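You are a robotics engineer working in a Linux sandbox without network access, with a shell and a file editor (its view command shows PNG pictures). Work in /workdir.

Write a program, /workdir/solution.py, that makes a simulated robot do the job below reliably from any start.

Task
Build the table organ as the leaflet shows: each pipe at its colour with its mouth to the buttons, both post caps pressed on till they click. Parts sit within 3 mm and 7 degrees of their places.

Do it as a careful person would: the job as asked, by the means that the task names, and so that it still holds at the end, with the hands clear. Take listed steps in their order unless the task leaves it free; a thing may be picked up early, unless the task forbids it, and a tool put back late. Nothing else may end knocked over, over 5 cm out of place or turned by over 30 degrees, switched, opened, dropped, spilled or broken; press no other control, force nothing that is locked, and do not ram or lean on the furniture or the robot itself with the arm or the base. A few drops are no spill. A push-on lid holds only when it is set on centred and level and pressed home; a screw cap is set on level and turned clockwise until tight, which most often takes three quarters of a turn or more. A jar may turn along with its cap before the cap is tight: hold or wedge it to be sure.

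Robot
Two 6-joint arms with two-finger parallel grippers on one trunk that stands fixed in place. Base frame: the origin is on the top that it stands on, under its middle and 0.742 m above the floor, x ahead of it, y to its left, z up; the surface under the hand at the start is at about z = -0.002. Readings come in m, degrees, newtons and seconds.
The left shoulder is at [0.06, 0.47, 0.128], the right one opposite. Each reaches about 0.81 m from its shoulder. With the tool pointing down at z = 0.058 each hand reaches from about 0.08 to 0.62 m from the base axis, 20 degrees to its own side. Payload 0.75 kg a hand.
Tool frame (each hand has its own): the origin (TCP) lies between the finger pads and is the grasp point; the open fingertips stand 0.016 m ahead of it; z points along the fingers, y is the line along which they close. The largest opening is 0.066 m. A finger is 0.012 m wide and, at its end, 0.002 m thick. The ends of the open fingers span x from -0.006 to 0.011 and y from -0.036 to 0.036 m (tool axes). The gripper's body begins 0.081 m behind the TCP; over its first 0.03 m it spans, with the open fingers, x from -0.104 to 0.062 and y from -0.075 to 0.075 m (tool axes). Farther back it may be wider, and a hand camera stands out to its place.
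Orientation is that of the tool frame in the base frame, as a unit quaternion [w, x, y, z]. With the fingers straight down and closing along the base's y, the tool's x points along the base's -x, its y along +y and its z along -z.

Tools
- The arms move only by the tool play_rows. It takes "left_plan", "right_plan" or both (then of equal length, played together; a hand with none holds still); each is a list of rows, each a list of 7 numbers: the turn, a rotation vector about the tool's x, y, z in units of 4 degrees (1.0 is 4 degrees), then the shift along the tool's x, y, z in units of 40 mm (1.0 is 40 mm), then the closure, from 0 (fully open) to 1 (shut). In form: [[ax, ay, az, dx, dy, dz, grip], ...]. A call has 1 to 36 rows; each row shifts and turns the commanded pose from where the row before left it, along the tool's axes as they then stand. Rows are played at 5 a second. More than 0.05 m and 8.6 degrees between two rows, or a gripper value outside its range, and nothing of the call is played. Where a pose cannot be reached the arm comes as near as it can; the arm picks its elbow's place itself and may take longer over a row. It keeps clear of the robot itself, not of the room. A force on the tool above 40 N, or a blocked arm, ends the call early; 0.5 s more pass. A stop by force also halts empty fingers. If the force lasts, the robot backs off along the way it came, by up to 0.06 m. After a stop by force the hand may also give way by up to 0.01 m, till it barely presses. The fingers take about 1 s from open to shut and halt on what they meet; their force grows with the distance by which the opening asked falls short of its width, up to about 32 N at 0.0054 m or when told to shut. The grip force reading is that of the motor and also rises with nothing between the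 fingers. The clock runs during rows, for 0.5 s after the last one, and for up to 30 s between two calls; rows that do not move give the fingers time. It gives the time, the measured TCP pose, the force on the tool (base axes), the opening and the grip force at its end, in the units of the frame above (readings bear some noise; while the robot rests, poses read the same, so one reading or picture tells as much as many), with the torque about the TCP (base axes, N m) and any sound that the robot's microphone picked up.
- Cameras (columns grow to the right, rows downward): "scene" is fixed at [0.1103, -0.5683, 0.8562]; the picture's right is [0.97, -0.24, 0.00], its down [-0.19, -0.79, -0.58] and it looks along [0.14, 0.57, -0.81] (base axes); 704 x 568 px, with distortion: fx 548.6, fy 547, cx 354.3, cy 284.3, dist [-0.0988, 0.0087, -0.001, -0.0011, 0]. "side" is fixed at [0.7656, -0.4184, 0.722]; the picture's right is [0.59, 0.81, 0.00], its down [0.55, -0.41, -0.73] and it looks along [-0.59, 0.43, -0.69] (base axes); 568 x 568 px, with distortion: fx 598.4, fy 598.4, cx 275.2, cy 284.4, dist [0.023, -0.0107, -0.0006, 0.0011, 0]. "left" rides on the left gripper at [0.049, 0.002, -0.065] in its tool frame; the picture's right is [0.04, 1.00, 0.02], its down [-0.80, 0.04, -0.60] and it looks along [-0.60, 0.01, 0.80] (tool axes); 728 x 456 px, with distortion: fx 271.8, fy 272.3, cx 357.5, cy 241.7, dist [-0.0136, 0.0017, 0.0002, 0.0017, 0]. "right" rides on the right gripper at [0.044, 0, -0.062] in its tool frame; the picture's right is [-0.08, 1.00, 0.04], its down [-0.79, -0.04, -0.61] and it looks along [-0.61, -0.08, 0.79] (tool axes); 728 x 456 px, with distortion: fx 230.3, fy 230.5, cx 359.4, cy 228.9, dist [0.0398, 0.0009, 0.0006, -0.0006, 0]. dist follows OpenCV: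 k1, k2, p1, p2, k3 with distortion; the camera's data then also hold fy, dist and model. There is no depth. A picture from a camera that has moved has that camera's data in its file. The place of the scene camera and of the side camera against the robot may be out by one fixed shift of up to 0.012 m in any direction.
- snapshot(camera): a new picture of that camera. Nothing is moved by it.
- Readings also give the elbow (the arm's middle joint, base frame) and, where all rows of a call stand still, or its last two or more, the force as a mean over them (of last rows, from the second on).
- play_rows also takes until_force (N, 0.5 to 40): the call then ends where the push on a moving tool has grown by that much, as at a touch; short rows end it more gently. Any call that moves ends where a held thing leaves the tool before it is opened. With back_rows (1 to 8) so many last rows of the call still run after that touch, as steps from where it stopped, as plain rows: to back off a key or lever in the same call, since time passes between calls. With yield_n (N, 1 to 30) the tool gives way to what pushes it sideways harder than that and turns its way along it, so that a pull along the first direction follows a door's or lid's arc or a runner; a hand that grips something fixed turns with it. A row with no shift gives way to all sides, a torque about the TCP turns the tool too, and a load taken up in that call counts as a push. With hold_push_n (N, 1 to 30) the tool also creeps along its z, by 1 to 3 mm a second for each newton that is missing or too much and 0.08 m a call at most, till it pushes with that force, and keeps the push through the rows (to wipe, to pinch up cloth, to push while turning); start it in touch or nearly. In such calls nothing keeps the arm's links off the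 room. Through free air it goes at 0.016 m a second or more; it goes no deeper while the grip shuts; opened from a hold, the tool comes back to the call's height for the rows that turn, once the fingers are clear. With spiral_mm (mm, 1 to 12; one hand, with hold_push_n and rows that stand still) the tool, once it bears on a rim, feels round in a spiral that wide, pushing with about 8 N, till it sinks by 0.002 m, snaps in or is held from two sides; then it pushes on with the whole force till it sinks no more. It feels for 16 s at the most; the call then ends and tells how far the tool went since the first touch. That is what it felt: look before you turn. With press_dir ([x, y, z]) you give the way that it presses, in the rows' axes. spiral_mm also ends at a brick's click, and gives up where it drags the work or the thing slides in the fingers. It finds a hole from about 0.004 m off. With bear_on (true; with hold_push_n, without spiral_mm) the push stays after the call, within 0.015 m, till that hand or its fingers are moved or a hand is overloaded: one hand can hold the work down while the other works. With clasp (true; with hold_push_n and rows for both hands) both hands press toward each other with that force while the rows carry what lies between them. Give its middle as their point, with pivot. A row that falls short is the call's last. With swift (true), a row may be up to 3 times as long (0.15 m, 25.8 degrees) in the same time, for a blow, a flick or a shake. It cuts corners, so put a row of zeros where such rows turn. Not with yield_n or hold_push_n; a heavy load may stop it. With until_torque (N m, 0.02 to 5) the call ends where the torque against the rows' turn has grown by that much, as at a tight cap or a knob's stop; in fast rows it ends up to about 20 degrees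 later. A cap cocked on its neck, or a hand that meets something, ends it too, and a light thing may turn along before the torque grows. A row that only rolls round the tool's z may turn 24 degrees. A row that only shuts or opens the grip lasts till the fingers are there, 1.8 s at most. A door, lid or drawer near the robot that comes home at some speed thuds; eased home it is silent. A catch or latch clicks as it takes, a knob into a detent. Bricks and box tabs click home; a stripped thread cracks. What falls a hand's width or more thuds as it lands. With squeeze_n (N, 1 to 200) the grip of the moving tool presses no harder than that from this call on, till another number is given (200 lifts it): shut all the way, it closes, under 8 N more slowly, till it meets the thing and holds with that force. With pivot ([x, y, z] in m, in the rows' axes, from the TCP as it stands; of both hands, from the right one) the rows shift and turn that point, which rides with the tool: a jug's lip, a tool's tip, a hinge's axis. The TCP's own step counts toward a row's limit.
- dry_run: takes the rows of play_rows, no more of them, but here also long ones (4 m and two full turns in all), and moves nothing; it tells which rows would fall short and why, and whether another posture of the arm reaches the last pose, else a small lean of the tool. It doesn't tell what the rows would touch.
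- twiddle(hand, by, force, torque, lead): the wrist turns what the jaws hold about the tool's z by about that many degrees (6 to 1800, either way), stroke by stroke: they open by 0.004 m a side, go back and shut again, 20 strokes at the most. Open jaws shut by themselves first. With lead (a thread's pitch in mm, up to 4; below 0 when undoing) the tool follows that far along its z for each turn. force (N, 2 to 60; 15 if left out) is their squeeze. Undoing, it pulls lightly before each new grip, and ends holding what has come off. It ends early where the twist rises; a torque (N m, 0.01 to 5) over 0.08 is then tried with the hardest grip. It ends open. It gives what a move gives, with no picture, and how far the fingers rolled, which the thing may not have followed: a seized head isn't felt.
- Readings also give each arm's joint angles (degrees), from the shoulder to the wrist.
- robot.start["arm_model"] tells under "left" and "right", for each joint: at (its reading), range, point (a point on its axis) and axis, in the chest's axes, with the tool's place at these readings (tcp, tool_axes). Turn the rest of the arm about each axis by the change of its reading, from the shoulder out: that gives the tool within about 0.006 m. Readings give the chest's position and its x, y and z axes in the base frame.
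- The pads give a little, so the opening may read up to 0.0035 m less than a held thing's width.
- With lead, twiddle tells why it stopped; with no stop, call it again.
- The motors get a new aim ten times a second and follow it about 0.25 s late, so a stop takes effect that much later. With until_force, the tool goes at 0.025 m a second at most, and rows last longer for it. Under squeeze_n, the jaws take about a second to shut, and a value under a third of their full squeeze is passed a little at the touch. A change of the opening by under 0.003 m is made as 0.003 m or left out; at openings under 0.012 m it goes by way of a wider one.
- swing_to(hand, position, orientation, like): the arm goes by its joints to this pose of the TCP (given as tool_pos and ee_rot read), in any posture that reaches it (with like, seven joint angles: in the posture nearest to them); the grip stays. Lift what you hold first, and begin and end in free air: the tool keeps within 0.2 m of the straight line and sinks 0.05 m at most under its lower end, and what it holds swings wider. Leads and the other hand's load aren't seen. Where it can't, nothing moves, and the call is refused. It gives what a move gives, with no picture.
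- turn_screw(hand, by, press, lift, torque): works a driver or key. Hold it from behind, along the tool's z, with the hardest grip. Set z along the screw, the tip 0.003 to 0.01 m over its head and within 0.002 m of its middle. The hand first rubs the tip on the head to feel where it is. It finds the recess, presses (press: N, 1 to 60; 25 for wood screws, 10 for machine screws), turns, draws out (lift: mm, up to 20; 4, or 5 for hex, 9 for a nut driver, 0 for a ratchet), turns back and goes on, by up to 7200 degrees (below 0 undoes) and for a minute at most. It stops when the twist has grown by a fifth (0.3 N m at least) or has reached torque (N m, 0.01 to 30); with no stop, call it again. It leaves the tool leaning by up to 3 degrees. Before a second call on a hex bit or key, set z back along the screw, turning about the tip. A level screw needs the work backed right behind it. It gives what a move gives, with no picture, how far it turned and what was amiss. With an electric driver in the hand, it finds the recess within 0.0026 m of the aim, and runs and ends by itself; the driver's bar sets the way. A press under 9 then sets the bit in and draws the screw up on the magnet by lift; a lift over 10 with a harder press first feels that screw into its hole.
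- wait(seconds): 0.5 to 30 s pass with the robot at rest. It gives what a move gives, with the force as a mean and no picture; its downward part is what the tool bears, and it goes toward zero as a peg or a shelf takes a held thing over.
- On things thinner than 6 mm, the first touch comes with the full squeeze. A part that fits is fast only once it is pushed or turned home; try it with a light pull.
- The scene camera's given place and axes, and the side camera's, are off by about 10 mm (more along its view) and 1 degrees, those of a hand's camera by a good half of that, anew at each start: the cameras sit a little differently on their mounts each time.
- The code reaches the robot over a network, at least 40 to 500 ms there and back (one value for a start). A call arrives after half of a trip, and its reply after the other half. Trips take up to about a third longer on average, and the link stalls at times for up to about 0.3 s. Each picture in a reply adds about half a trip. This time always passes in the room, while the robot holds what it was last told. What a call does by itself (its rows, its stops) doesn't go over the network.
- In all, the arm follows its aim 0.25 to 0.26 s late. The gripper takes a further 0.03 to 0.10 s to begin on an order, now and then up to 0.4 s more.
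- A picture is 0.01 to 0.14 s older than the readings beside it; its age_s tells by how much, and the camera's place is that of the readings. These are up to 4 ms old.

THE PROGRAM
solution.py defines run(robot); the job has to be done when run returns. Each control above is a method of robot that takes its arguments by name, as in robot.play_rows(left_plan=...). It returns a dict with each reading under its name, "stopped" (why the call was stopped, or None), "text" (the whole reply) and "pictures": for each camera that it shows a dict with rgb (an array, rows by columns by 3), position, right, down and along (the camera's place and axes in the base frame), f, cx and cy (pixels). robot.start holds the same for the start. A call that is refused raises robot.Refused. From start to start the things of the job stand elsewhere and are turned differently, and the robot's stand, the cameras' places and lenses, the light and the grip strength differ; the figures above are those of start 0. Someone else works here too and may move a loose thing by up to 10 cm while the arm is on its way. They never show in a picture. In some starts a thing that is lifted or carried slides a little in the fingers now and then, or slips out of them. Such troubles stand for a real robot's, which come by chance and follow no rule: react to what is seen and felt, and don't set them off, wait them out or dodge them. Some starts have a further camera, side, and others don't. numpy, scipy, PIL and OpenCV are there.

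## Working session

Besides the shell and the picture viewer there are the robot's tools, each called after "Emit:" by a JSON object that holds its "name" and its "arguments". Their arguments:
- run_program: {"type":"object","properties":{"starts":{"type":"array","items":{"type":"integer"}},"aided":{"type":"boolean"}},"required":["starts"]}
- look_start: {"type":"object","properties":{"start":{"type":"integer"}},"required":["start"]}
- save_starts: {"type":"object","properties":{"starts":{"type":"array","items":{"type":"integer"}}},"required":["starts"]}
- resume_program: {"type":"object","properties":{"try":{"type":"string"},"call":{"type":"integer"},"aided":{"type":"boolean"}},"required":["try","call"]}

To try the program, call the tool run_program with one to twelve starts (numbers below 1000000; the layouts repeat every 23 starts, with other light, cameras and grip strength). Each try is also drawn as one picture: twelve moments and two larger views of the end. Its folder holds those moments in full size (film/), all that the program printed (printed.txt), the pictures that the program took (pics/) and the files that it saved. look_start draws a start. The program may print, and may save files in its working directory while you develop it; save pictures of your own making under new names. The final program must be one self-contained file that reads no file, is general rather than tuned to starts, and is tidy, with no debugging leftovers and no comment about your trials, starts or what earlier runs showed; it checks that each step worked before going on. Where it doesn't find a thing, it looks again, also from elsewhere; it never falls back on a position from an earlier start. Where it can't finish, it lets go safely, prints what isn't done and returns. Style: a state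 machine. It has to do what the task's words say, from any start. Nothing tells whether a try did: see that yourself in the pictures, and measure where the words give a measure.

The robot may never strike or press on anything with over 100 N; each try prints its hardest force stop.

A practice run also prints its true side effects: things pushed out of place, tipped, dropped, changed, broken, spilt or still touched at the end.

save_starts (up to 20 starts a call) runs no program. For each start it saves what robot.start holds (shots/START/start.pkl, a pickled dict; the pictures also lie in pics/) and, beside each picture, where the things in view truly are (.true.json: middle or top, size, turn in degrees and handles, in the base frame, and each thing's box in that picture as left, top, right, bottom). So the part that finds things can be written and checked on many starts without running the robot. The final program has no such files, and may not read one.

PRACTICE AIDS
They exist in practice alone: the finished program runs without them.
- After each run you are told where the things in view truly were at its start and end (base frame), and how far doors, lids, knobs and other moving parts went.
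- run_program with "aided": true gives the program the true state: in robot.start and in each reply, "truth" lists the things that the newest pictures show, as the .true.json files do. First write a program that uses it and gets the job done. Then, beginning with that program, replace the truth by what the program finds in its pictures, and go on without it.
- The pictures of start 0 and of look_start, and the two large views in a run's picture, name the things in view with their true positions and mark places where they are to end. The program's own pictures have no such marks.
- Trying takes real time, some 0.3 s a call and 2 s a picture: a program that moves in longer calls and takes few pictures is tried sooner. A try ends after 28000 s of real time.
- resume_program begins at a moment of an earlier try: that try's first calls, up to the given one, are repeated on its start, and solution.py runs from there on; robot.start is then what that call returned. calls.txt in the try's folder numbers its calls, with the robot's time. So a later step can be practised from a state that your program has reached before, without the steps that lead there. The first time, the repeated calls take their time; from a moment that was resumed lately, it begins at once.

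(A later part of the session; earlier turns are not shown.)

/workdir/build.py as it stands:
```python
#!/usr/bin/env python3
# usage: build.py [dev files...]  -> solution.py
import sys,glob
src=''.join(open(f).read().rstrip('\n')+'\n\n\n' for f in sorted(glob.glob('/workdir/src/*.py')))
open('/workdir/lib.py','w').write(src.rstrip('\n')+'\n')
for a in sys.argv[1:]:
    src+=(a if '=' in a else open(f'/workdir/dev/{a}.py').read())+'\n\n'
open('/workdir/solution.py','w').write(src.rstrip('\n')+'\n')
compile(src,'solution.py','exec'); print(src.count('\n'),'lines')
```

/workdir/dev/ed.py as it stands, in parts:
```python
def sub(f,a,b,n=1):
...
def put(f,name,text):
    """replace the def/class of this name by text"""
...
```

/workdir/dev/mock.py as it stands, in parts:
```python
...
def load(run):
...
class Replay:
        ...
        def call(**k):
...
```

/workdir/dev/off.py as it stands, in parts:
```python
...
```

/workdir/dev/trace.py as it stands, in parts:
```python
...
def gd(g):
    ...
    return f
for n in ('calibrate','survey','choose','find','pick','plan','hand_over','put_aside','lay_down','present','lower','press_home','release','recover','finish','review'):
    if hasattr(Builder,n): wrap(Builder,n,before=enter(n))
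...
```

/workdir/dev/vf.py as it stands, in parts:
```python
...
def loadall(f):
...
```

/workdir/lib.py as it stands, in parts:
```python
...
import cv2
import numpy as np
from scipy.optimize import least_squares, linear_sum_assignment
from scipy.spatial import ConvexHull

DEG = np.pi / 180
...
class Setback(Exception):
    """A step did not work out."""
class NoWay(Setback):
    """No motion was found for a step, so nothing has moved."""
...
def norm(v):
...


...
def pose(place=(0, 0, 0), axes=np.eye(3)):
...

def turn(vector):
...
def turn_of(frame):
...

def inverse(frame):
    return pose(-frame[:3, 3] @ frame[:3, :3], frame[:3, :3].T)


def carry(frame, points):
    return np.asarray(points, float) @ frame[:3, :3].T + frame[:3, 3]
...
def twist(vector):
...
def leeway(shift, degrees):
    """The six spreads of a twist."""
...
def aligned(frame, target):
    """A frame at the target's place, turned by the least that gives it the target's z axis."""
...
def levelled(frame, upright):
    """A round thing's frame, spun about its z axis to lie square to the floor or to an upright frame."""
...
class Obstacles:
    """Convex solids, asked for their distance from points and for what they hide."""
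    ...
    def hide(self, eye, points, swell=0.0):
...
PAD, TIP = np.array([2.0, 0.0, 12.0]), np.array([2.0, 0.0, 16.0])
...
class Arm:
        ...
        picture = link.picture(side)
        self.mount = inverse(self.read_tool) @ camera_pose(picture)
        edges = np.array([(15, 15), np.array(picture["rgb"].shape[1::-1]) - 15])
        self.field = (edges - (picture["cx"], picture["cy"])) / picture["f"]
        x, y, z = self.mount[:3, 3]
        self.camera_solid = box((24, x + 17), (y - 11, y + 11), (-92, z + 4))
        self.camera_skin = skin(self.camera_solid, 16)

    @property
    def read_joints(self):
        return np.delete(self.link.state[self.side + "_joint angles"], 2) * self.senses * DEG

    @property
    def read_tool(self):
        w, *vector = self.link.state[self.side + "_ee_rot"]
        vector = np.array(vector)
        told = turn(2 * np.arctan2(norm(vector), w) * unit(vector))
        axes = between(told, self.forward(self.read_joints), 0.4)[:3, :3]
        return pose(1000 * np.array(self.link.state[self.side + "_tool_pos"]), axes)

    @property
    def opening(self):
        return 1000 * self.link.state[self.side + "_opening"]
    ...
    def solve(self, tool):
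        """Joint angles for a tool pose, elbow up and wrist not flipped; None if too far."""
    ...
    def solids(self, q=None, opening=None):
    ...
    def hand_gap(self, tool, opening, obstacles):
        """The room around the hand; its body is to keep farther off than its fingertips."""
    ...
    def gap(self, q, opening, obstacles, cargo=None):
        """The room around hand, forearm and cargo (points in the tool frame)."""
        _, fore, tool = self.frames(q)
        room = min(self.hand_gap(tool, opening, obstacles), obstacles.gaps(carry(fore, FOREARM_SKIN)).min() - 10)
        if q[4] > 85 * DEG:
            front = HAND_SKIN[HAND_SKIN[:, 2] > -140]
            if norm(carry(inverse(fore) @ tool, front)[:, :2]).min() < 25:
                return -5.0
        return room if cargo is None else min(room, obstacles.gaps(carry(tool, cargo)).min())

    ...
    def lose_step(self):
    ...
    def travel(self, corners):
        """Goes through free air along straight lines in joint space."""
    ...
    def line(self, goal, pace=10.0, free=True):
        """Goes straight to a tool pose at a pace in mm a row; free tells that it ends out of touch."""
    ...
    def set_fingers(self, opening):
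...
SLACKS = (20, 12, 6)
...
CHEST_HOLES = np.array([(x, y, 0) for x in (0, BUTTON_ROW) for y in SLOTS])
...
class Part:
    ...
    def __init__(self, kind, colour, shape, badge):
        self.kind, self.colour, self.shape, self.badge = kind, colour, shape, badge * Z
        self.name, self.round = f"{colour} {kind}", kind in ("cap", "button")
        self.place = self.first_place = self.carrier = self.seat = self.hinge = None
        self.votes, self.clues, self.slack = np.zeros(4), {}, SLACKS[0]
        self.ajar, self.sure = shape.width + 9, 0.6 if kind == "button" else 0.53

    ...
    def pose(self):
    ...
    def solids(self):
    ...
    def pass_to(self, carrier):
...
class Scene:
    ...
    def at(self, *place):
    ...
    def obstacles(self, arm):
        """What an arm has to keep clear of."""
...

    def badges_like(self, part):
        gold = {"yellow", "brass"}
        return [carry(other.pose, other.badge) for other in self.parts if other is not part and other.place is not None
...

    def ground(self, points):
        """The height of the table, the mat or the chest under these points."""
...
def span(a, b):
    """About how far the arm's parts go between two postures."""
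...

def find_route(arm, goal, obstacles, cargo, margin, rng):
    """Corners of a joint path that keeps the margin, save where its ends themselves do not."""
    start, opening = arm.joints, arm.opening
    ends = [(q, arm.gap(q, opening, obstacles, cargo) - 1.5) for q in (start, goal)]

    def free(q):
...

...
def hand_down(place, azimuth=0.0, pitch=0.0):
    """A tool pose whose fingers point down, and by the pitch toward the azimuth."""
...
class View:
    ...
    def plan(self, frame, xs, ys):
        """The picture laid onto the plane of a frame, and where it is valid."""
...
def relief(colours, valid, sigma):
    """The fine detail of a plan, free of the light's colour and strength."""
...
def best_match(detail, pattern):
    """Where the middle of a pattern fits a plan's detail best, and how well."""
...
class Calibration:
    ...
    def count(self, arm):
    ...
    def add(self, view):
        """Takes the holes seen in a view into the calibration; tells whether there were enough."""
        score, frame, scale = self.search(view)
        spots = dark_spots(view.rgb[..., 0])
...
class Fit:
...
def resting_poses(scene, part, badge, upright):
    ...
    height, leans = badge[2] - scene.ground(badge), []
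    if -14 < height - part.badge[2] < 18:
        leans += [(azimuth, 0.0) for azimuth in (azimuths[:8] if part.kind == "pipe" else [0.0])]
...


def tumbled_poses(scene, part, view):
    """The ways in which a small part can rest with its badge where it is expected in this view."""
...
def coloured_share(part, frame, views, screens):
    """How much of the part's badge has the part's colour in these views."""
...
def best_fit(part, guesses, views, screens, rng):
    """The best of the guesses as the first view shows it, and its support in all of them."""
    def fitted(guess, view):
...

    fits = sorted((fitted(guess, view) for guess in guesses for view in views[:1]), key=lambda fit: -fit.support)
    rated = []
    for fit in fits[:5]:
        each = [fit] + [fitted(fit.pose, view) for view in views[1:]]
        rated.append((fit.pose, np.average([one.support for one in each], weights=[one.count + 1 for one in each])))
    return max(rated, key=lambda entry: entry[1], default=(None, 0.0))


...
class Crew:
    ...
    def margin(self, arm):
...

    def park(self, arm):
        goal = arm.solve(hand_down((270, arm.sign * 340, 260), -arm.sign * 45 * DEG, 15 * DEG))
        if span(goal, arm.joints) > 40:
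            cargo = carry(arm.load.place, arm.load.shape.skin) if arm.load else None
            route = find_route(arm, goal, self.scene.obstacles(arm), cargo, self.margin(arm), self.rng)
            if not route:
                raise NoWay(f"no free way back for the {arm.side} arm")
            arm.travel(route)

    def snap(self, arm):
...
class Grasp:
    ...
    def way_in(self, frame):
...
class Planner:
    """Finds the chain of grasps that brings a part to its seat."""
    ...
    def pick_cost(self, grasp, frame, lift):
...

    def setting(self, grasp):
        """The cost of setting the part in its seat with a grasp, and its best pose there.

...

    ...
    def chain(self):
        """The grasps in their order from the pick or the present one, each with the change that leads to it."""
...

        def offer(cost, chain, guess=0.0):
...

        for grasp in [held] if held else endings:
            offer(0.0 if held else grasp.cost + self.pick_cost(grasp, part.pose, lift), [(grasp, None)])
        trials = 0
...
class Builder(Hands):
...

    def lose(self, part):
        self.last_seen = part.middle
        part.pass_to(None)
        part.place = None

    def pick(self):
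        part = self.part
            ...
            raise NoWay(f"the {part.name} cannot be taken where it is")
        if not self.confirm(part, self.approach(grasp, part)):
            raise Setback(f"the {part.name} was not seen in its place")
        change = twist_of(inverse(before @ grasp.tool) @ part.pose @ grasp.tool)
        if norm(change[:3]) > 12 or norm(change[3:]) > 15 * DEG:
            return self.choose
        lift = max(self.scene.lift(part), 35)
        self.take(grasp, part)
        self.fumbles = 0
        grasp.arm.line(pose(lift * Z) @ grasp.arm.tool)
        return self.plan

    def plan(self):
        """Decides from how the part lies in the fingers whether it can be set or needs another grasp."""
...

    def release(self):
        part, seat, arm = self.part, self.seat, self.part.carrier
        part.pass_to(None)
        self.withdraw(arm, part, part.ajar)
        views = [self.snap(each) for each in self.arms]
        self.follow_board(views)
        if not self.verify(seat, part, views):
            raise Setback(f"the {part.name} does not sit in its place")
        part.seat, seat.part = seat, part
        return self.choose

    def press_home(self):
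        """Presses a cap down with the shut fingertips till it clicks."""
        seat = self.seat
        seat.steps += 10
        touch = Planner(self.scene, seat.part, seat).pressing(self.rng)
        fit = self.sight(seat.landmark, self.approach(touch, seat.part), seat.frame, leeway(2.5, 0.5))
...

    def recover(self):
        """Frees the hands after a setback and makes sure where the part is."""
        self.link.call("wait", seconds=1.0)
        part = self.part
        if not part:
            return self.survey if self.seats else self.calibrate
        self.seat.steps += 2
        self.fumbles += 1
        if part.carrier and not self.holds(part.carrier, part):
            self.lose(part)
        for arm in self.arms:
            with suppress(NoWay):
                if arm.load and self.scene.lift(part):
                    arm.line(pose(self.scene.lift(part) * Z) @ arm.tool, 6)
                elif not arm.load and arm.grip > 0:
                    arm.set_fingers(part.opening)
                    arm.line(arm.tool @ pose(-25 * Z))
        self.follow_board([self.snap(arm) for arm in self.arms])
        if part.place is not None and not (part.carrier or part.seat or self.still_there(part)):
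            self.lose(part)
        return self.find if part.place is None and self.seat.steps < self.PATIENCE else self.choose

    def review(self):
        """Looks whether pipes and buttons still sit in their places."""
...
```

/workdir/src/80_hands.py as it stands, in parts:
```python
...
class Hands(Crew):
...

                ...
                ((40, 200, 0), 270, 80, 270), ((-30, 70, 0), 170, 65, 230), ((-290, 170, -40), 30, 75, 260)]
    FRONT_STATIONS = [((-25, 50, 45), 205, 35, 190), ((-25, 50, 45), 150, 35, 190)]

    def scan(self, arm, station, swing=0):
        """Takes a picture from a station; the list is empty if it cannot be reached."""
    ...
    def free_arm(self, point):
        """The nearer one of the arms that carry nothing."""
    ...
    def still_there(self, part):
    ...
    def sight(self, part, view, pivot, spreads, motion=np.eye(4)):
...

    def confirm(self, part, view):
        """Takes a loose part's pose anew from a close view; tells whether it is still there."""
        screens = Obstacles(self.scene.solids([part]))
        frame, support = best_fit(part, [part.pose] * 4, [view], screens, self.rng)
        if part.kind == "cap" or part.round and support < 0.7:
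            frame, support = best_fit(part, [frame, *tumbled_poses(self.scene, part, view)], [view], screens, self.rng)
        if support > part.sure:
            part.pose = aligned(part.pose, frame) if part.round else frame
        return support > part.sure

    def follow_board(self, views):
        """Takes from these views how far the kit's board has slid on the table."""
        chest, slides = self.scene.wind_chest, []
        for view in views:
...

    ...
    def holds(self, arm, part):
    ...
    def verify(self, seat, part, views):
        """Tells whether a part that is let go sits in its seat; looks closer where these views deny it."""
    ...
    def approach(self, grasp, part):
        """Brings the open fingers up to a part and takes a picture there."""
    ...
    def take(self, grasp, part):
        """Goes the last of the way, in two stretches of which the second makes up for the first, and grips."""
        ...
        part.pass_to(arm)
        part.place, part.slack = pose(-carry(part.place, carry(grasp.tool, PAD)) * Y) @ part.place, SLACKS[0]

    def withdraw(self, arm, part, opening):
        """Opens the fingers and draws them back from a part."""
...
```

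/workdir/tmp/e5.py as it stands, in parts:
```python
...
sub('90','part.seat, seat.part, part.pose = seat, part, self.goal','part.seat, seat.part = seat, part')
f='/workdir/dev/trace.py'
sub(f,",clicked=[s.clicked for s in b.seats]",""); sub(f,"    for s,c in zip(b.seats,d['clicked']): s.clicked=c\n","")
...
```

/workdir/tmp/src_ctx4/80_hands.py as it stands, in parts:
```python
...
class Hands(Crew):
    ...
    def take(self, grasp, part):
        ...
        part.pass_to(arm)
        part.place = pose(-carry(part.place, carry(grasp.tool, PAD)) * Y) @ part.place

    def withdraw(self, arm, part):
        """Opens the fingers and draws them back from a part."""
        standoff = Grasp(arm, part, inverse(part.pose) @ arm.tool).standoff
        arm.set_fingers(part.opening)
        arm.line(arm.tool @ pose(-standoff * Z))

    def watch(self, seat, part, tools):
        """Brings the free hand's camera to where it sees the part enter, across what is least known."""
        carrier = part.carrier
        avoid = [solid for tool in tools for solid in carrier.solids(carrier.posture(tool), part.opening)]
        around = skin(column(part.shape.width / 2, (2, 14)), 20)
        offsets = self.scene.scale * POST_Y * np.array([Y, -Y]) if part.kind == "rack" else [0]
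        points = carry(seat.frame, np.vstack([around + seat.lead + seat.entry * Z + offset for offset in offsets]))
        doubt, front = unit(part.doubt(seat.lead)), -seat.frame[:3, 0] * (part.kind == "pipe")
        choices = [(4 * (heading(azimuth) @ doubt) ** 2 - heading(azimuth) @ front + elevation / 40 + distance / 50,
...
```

```bash
cd /workdir; cp -r src tmp/src_020; cat > tmp/e1.py <<'EOF'
from ed import *
sub('10','''def inverse(frame):
    return pose(-frame[:3, 3] @ frame[:3, :3], frame[:3, :3].T)


''','')
sub('10','''import numpy as np
''','''import numpy as np
from numpy.linalg import inv as inverse
''')
# tried grasps
sub('30','self.votes, self.clues, self.slack = np.zeros(4), {}, SLACKS[0]','self.votes, self.clues, self.slack, self.tried = np.zeros(4), {}, SLACKS[0], []')
sub('30','''    def badges_like(self, part):''','''    def covers(self, part):
        """Whether something overhangs a part."""
        points = carry(part.pose, part.shape.skin)
        top = points[points[:, 2] > points[:, 2].max() - 8] + 10 * Z
        return Obstacles(self.solids([part])).hide(top[0] + 3000 * Z, top).any()

    def bears(self, part, frame):
        """Whether a part can rest in this pose, which it cannot deep in the ground unless there is a hole."""
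        corners = carry(frame, part.shape.corners)
        at_hole = norm((self.at(*CHEST_HOLES) - frame[:3, 3])[:, :2]).min() < 8
        return self.ground(corners).min() - corners[:, 2].min() < (35 if at_hole else 14)

    def badges_like(self, part):''')
put('55','search','''
    def search(self, view, guess, reach, yaws, scales):
        """How well the chest fits this view near a guess, and its frame and scale there."""
        xs, ys = (np.arange(axis[0] - reach, axis[-1] + reach + 1, 2.0) for axis in (self.XS, self.YS))
        found = []
        for yaw, scale in itertools.product(yaws, scales):
            frame = guess @ turn(yaw * DEG * Z)
            score, cell = best_match(relief(*view.plan(frame, scale * xs, scale * ys), 6), self.pattern)
            shift = 2 * cell + (xs[0] - self.XS.mean(), ys[0])
            found.append((score, frame @ pose([*(scale * shift), 0]), scale))
        return max(found, key=lambda entry: entry[0])

    def expectation(self, arm):
        """Where the chest is to be sought in an arm's view: guess, reach, yaws and scales."""
        scene = self.scene
        if scene.chest is None:
            return pose((380, 0, 45)), 230, np.arange(-30, 31, 2.5), np.arange(0.84, 1.1, 0.03)
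        if self.count(arm) < 6:
            return scene.chest, 70, np.arange(-10, 11, 2), scene.scale * np.arange(0.88, 1.13, 0.03)
        return scene.chest, 12, (-1.5, 0, 1.5), [scene.scale]
''')
sub('55','score, frame, scale = self.search(view)','score, frame, scale = self.search(view, *self.expectation(view.arm))')
sub('65','    if -14 < height - part.badge[2] < 18:','    if part.round or -14 < height - part.badge[2] < 18:')
sub('65','''    fits = sorted((fitted(guess, view) for guess in guesses for view in views[:1]), key=lambda fit: -fit.support)
    rated = []
    for fit in fits[:5]:
''','''    fits = [fitted(guess, view) for guess in guesses for view in views[:1]]
    fits, rated = [fit for fit in fits if not part.round or fit.view.scene.bears(part, fit.pose)], []
    for fit in sorted(fits, key=lambda fit: -fit.support)[:5]:
''')
sub('65','default=(None, 0.0))','default=(np.eye(4), 0.0))')
sub('75','''    def setting(self, grasp):''','''    def picking(self, grasp, lift):
        """The cost of picking the part up where it is, best in plain sight and not as was tried in vain."""
        part, tool = self.part, grasp.way_in(self.part.pose)[0]
        cost = grasp.cost + self.pick_cost(grasp, part.pose, lift)
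        if cost == np.inf:
            return cost
        points = carry(part.pose, [part.badge, carry(grasp.tool, PAD)])
        cost += 2 * self.obstacles.hide((tool @ grasp.arm.mount)[:3, 3], points).sum()
        return cost + sum(4 / (1 + (norm(turn_of(inverse(tool) @ tried)) / (25 * DEG)) ** 2) for tried in part.tried)

    def setting(self, grasp):''')
sub('75','offer(0.0 if held else grasp.cost + self.pick_cost(grasp, part.pose, lift), [(grasp, None)])','offer(0.0 if held else self.picking(grasp, lift), [(grasp, None)])')
put('70','go','''
    def route(self, arm, goal, margin):
        return find_route(arm, goal, self.scene.obstacles(arm), margin, self.rng)

    def go(self, arm, goal):
        """Takes an arm to a posture; an idle other arm makes way."""
        other = self.scene.other(arm)
        if not other.load and arm.gap(goal, arm.opening, Obstacles(other.solids()), arm.cargo) < 12:
            self.park(other)
        route = self.route(arm, goal, self.margin(arm))
        if not route and not other.load:
            self.park(other)
        route = route or self.route(arm, goal, self.margin(arm)) or self.route(arm, goal, self.margin(arm) / 2)
        if not route:
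            raise NoWay(f"no free way for the {arm.side} arm")
        arm.travel(route)
''')
put('70','park','''
    def park(self, arm):
        goal = arm.solve(hand_down((270, arm.sign * 340, 260), -arm.sign * 45 * DEG, 15 * DEG))
        if span(goal, arm.joints) > 40:
            route = self.route(arm, goal, self.margin(arm)) or self.route(arm, goal, self.margin(arm) / 3)
            if not route:
                raise NoWay(f"no free way back for the {arm.side} arm")
            arm.travel(route)
''')
sub('40','def find_route(arm, goal, obstacles, cargo, margin, rng):','def find_route(arm, goal, obstacles, margin, rng):')
sub('40','start, opening = arm.joints, arm.opening','start, opening, cargo = arm.joints, arm.opening, arm.cargo')
sub('20','''    @property
    def mount_fix(self):''','''    @property
    def cargo(self):
        """Points on the load, in the tool frame."""
        return carry(self.load.place, self.load.shape.skin) if self.load else None

    @property
    def mount_fix(self):''')
sub('20','"""The room around hand, forearm and cargo (points in the tool frame)."""','"""The room around hand, forearm and cargo."""')
put('80','confirm','''
    def confirm(self, part, view):
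        """Takes a loose part's pose anew from a close view; tells whether it is still there."""
        screens = Obstacles(self.scene.solids([part]))
        frame, support = best_fit(part, [part.pose] * 4, [view], screens, self.rng)
        if part.kind == "cap" or part.round and support < 0.7:
            frame, support = best_fit(part, [frame, *tumbled_poses(self.scene, part, view)], [view], screens, self.rng)
        if part.kind == "button":
            support += 0.1 * coloured_share(part, frame, [view], screens)
        if support > part.sure:
            part.pose = aligned(part.pose, frame) if part.round else frame
        return support > part.sure
''')
put('80','follow_board','''
    def sight_board(self, view, motion=np.eye(4)):
        chest = self.scene.wind_chest
        return self.sight(chest, view, motion @ chest.pose, leeway((3.5, 3.5, 1.5), (0.3, 0.3, 0.7)), motion)

    def follow_board(self, views):
        """Takes from these views how far the kit's board has crept on the table."""
        chest, fits = self.scene.chest, map(self.sight_board, views)
        slides = [fit.change * fit.spreads for fit in fits if fit.support > 0.5 and fit.count > 100]
        if slides:
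            self.scene.shift(chest @ twist(0.8 * np.mean(slides, 0) * (1, 1, 0, 0, 0, 1)) @ inverse(chest))

    def check_board(self):
        """Looks whether the kit's board has been pushed, however far."""
        scene = self.scene
        for view in self.scan(self.free_arm(scene.at(0, 0, 0)), self.BOARD_STATION):
            frame = self.calibration.search(view, scene.chest, 110, np.arange(-20, 21, 2), [scene.scale])[1]
            leap = frame @ inverse(scene.chest)
            if self.sight_board(view, leap).support > max(self.sight_board(view).support + 0.08, 0.5):
                scene.shift(leap)
            self.follow_board([view])
''')
sub('80','''((-25, 50, 45), 150, 35, 190)]
''','''((-25, 50, 45), 150, 35, 190)]
    BOARD_STATION = ((-40, 0, 0), 165, 60, 230)
''')
sub('80','''        part.place, part.slack = pose(-carry(part.place, carry(grasp.tool, PAD)) * Y) @ part.place, SLACKS[0]
''','''        part.place = pose(-carry(part.place, carry(grasp.tool, PAD)) * Y) @ part.place
        part.slack, part.tried = SLACKS[0], []

    def hoist(self, arm, least):
        """Draws the load out from under what covers it and raises it till it is free."""
        part = arm.load
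        for _ in range(3):
            if self.scene.covers(part):
                arm.line(arm.tool @ pose(-20 * Z), 6)
        goal = pose(max(self.scene.lift(part), least) * Z) @ arm.tool
        arm.line(goal)
        if (goal - arm.tool)[2, 3] > 15:
            arm.lose_step()
            part.pass_to(None)
            raise Setback(f"the {part.name} is stuck")
''')
open('/workdir/src/80_hands.py','a').write('''
    def back_off(self, arm, opening):
        """Draws a hand out of touch."""
        if arm.load:
            self.hoist(arm, 0)
        elif arm.grip == 1 or arm.grip > 0 and arm.hand_gap(arm.tool, arm.opening, self.scene.obstacles(arm)) < 12:
            arm.set_fingers(max(opening, arm.opening + 6 * (arm.grip == 1)))
            arm.line(arm.tool @ pose(-25 * Z))
''')
put('90','lose','''
    def lose(self, part):
        self.last_seen = part.middle
        part.pass_to(None)
        part.place, part.tried = None, []
''')
sub('90','''        if not self.confirm(part, self.approach(grasp, part)):''','''        part.tried.append(before @ grasp.tool)
        if not self.confirm(part, self.approach(grasp, part)):''')
sub('90','''15 * DEG:
            return self.choose
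        lift = max(self.scene.lift(part), 35)
        self.take(grasp, part)
        self.fumbles = 0
        grasp.arm.line(pose(lift * Z) @ grasp.arm.tool)
''','''15 * DEG:
            part.tried.pop()
            return self.choose
        self.take(grasp, part)
        self.fumbles = 0
        self.hoist(grasp.arm, 35)
''')
put('90','release','''
    def release(self):
        part, arm = self.part, self.part.carrier
        part.pass_to(None)
        self.withdraw(arm, part, part.ajar)
        return self.inspect

    def inspect(self):
        part, seat = self.part, self.seat
        views = [self.snap(arm) for arm in self.arms]
        self.follow_board(views)
        if not self.verify(seat, part, views):
            raise Setback(f"the {part.name} does not sit in its place")
        part.seat, seat.part = seat, part
        return self.choose
''')
put('90','recover','''
    def recover(self):
        """Frees the hands after a setback and makes sure where the board and the part are."""
        self.link.call("wait", seconds=1.0)
        part, seat = self.part, self.seat
        if not part:
            return self.survey if self.seats else self.calibrate
        seat.steps += 2
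        self.fumbles += 1
        slipped = part.carrier and not self.holds(part.carrier, part)
        if slipped:
            self.lose(part)
        for arm in self.arms:
            with suppress(Setback):
                self.back_off(arm, part.opening)
        self.check_board()
        if slipped and norm((self.last_seen - seat.frame[:3, 3])[:2]) < 10:
            part.pose = seat.frame
            return self.inspect
        if part.place is not None and not (part.carrier or part.seat or self.still_there(part)):
            self.lose(part)
        return self.find if part.place is None and seat.steps < self.PATIENCE else self.choose
''')
sub('dev/trace.py',"'release','recover'","'release','inspect','recover'")
EOF
./py tmp/e1.py; python3 build.py rec trace "TMAX=4000"; cat dev/mock.py | head -50
```

```text
2447 lines
import sys,pickle,json,runpy,os,cv2,numpy as np
def load(run):
    f=open(f'/workdir/runs/{run}/calls.pkl','rb'); out=[]
    try:
        while 1: out.append(pickle.load(f))
    except Exception: return out
def decode(r):
    if r.get('pictures'): r=dict(r,pictures={k:dict(p,rgb=cv2.imdecode(np.frombuffer(p['png'],np.uint8),1)) for k,p in r['pictures'].items()})
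    return r
class End(BaseException): pass
class Replay:
    class Refused(Exception): pass
    def __init__(s,run): s.L=load(run); s.start=decode(s.L[0][2]); s.i=0
    def __getattr__(s,name):
        def call(**k):
            if name=='wait' and s.i==0 and s.L[1][0]!='wait': return s.start
            s.i+=1
            if s.i>=len(s.L) or s.L[s.i][0]!=name: raise End(s.i,name)
            r=s.L[s.i][2]
            if isinstance(r,str): raise s.Refused(r)
            return decode(r)
        return call
```

```bash
cd /workdir; cat > tmp/e2.py <<'EOF'
from ed import *
sub('80','''            part.pass_to(None)
            raise Setback(f"the {part.name} is stuck")''','''            part.pass_to(None)
            self.withdraw(arm, part, part.opening)
            raise Setback(f"the {part.name} is stuck")''')
put('80','back_off','''
    def back_off(self, opening):
        """Draws the hands out of touch, the empty ones first."""
        for arm in self.arms:
            close = arm.grip > 0 and arm.hand_gap(arm.tool, arm.opening, self.scene.obstacles(arm)) < 12
            if not arm.load and (close or arm.grip == 1):
                arm.set_fingers(max(opening, arm.opening + 6 * (arm.grip == 1)))
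                with suppress(Setback):
                    arm.line(arm.tool @ pose(-25 * Z))
        for arm in self.arms:
            if arm.load and self.scene.lift(arm.load):
                with suppress(Setback):
                    self.hoist(arm, 0)
''')
sub('90','''        for arm in self.arms:
            with suppress(Setback):
                self.back_off(arm, part.opening)
''','''        self.back_off(part.opening)
''')
sub('80','def hoist(self, arm, least):','def hoist(self, arm):')
sub('80','max(self.scene.lift(part), least)','max(self.scene.lift(part), 35)')
sub('80','self.hoist(arm, 0)','self.hoist(arm)')
sub('90','self.hoist(grasp.arm, 35)','self.hoist(grasp.arm)')
EOF
./py tmp/e2.py; python3 build.py rec trace "TMAX=4000"; grep -h -A1 " grip " runs/019*/log.txt | grep " line " | sed 's/.*err(tool) \[//; s/\]//' | awk '{e=sqrt($1*$1+$2*$2+$3*$3); print e}' | sort -n | tail -5; cat tmp/t20.py; ls runs | tail -30
```

```text
2451 lines
4.21941
4.43609
5.98887
8.45727
8.8782
from off import *
for n in map(int,sys.argv[1:]):
    r=openrun(f'018_start{n}'); sc=r.c.scene; sc.furnish(); seats=kit_seats(sc,list(PIPES)); sc.parts=truthparts(r); sc.surveyed=True; print(n,sc.chest[:3,3]); rng=np.random.default_rng(n)
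    for s in (1,-1):
        p=kit_parts(sc.scale)[9]; p.place=pose(sc.at(-190,s*320,-35.4),spin_z(rng.uniform(0,7))@spin_y(np.pi/2)); sc.parts.append(p)
    for seat in seats:
        L=[p for p in sc.parts if not p.seat and seat.suits(p)]
        if not L: continue
        p=min(L,key=seat.remoteness); t=time.time()
        for p.slack in SLACKS:
          P=Planner(sc,p,seat)
          try:
            c=P.chain()
            if len(c)>1 and p.round or p.slack<20 or len(c)>2 or time.time()-t>3 or c[-1][1]==P.resting: print('  ',seat.name,p.slack,loc(r.c,p.middle),*[(ch.__name__+' ' if ch else '')+gd(g) for g,ch in c],'t%.1f'%(time.time()-t))
            break
          except Setback as e: print('  ',seat.name,p.slack,loc(r.c,p.middle),p.middle,e,time.time()-t)
        p.place=seat.frame; p.seat=seat
        if p.kind=='cap': print('   press',gd(Planner(sc,p,seat).pressing(rng)),end='')
016_start3
016_start6
016_start9
017_start3
018_start0
018_start1
018_start10
018_start15
018_start19
018_start2
018_start3
018_start4
018_start5
018_start6
018_start7
018_start8
019_start0
019_start11
019_start2
019_start4
019_start6
019_start7
019_start8
019_start9
020_start12
020_start13
020_start14
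020_start16
020_start17
020_start18
```

```bash
cd /workdir; cat dev/vf.py | head -60; cat > tmp/t30.py <<'EOF'
from off import *
for run in sys.argv[1:]:
    S=loadall(f'/workdir/runs/{run}/states.pkl')
    for s in S:
        if s['state']!='pick': continue
        b=at(run,s['n']); p=b.part
        if p.round: p.pose=levelled(p.pose,b.scene.chest)
        t=time.time()
        try: c=Planner(b.scene,p,b.seat).chain()
        except Setback as e: print(e); continue
        print(s['n'],p.name,b.scene.covers(p),b.scene.bears(p,p.pose),*[(ch.__name__+' ' if ch else '')+gd(g) for g,ch in c],'t%.1f'%(time.time()-t))
EOF
./py tmp/t30.py 019_start0; grep chain runs/019_start0/log.txt | awk '{$2="";$3="";print}' | head -70 | awk 'NR<50'
```

```text
# vf.py run cols size pics...   (pic or pic:half or pic:f for full)
from tools import *
def loadall(f):
    f=open(f,'rb'); out=[]
    try:
        while 1: out.append(pickle.load(f))
    except Exception: return out
def openrun(run):
    r=Run(run); S=loadall(f'/workdir/runs/{run}/states.pkl'); r.S=S; r.F=loadall(f'/workdir/runs/{run}/fits.pkl')
    if S:
        d=S[0]; sc=r.c.scene; sc.chest,sc.scale=d['chest'],d['scale']
        for a,e in zip(r.c.arms,d['arms']): a.__dict__.update(e)
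    return r
if __name__=='__main__':
    r=openrun(sys.argv[1]); cols,size=int(sys.argv[2]),int(sys.argv[3]); sc=r.c.scene
    shapes={p.name:p.shape for p in kit_parts(sc.scale)}; shapes['chest chest']=shapes['brown chest']=chest_shape(sc.scale); ims=[];lab=[]
    for a in sys.argv[4:]:
        p,_,h=a.partition(':'); p=int(p); v=r.view(p); last={}
        for f in r.F:
            if f[2]==p: last[f[1]]=f
        items=[(shapes[f[1]],f[3],Obstacles(f[5])) for f in last.values() if f[3] is not None]
        if h=='f' or not items: ims.append(draw(v,items,364,size,np.array([364,228]))[int(size*.18):int(size*.82)])
        else: ims.append(draw(v,items[::-1],float(h) if h else None,size))
        lab.append('%d%s '%(p,v.arm.side[0])+' '.join('%.2f'%f[4] for f in last.values()))
    mont(ims,'/workdir/tmp/m.png',cols,None,lab)
116 dark rack False True r(h4 p20 a90) t0.1
145 brass cap False True l(h9 p75 a-0) t0.7
189 brass cap False True r(h9 p75 a-0) t0.6
236 brass cap False True r(h9 p75 a-0) t0.6
281 green pipe False True l(h100 p-30 a90) t0.5
317 yellow pipe False True r(h129 p65 a90) t0.5
356 orange pipe False True l(h100 p15 a-90) t0.6
390 red pipe False True r(h160 p-65 a180) t0.5
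430 teal pipe False True r(h90 p-15 a-90) t0.5
468 blue pipe False True l(h77 p30 a90) meeting r(h36 p115 a90) resting r(h98 p-45 a-90) t4.4
499 blue pipe False True r(h98 p-45 a-90) t0.4
528 purple pipe False True l(h71 p30 a180) meeting r(h36 p-115 a-90) resting r(h88 p-45 a-90) t4.3
556 purple pipe False True r(h88 p-45 a-90) t0.4
585 white pipe False True r(h83 p15 a-90) t0.4
627 white button False True l(h29 p30 a180) t0.8
659 white button False True l(h29 p30 a60) t0.8
689 white button False True l(h29 p30 a-0) t0.7
728 white button False True l(h29 p30 a-120) t0.8
757 white button False True r(h29 p30 a-90) t0.8
789 white button False True r(h29 p30 a-60) t0.7
820 white button False True r(h29 p30 a120) t0.7
849 white button False True r(h29 p30 a90) t0.7
116   chain r(h4 p20 a90)
125   chain r(h5 p20 a90)
145   chain l(h9 p75 a-0)
154   chain l(h7 p75 a-0)
189   chain r(h9 p75 a-0)
236   chain r(h9 p-60 a180)
245   chain r(h11 p-59 a-180)
281   chain l(h100 p-30 a90)
290   chain l(h98 p-30 a90)
320   chain r(h129 p65 a90)
330   chain r(h127 p63 a90)
356   chain l(h100 p15 a-90)
365   chain l(h100 p15 a-90)
393   chain r(h160 p-65 a180)
403   chain r(h160 p-65 a-180)
437   chain r(h90 p30 a90)
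447   chain r(h90 p31 a90)
471   chain l(h77 p30 a90) meeting r(h36 p115 a90) resting r(h98 p-45 a-90)
480   chain l(h77 p30 a90) meeting r(h36 p115 a90) resting r(h98 p-45 a-90)
493   chain r(h35 p115 a90) resting r(h98 p-45 a-90)
499   chain r(h98 p-45 a-90)
507   chain r(h97 p-48 a-90)
528   chain l(h71 p30 a180) meeting r(h36 p-115 a-90) resting r(h88 p-45 a-90)
537   chain l(h69 p30 a-180) meeting r(h36 p-115 a-90) resting r(h88 p-45 a-90)
550   chain r(h37 p-115 a-90) resting r(h88 p-45 a-90)
556   chain r(h88 p-45 a-90)
564   chain r(h85 p-45 a-90)
590   chain r(h83 p15 a-90)
599   chain r(h83 p14 a-90)
627   chain l(h29 p-30 a-0)
636   chain l(h27 p-30 a-0)
659   chain l(h29 p-15 a-0)
668   chain l(h27 p-15 a-0)
689   chain l(h29 p-15 a180)
698   chain l(h30 p-16 a-180)
728   chain l(h29 p-15 a-150)
737   chain l(h32 p-17 a-150)
757   chain r(h29 p-15 a30)
766   chain r(h29 p-15 a30)
789   chain r(h29 p-15 a-60)
799   chain r(h26 p-14 a-60)
820   chain r(h29 p15 a120)
829   chain r(h31 p17 a121)
849   chain r(h29 p15 a90)
858   chain r(h29 p17 a90)
```

```bash
cd /workdir; python3 build.py rec trace drop "TMAX=4500; DROPS='cppbb'"
```

```text
2478 lines
```

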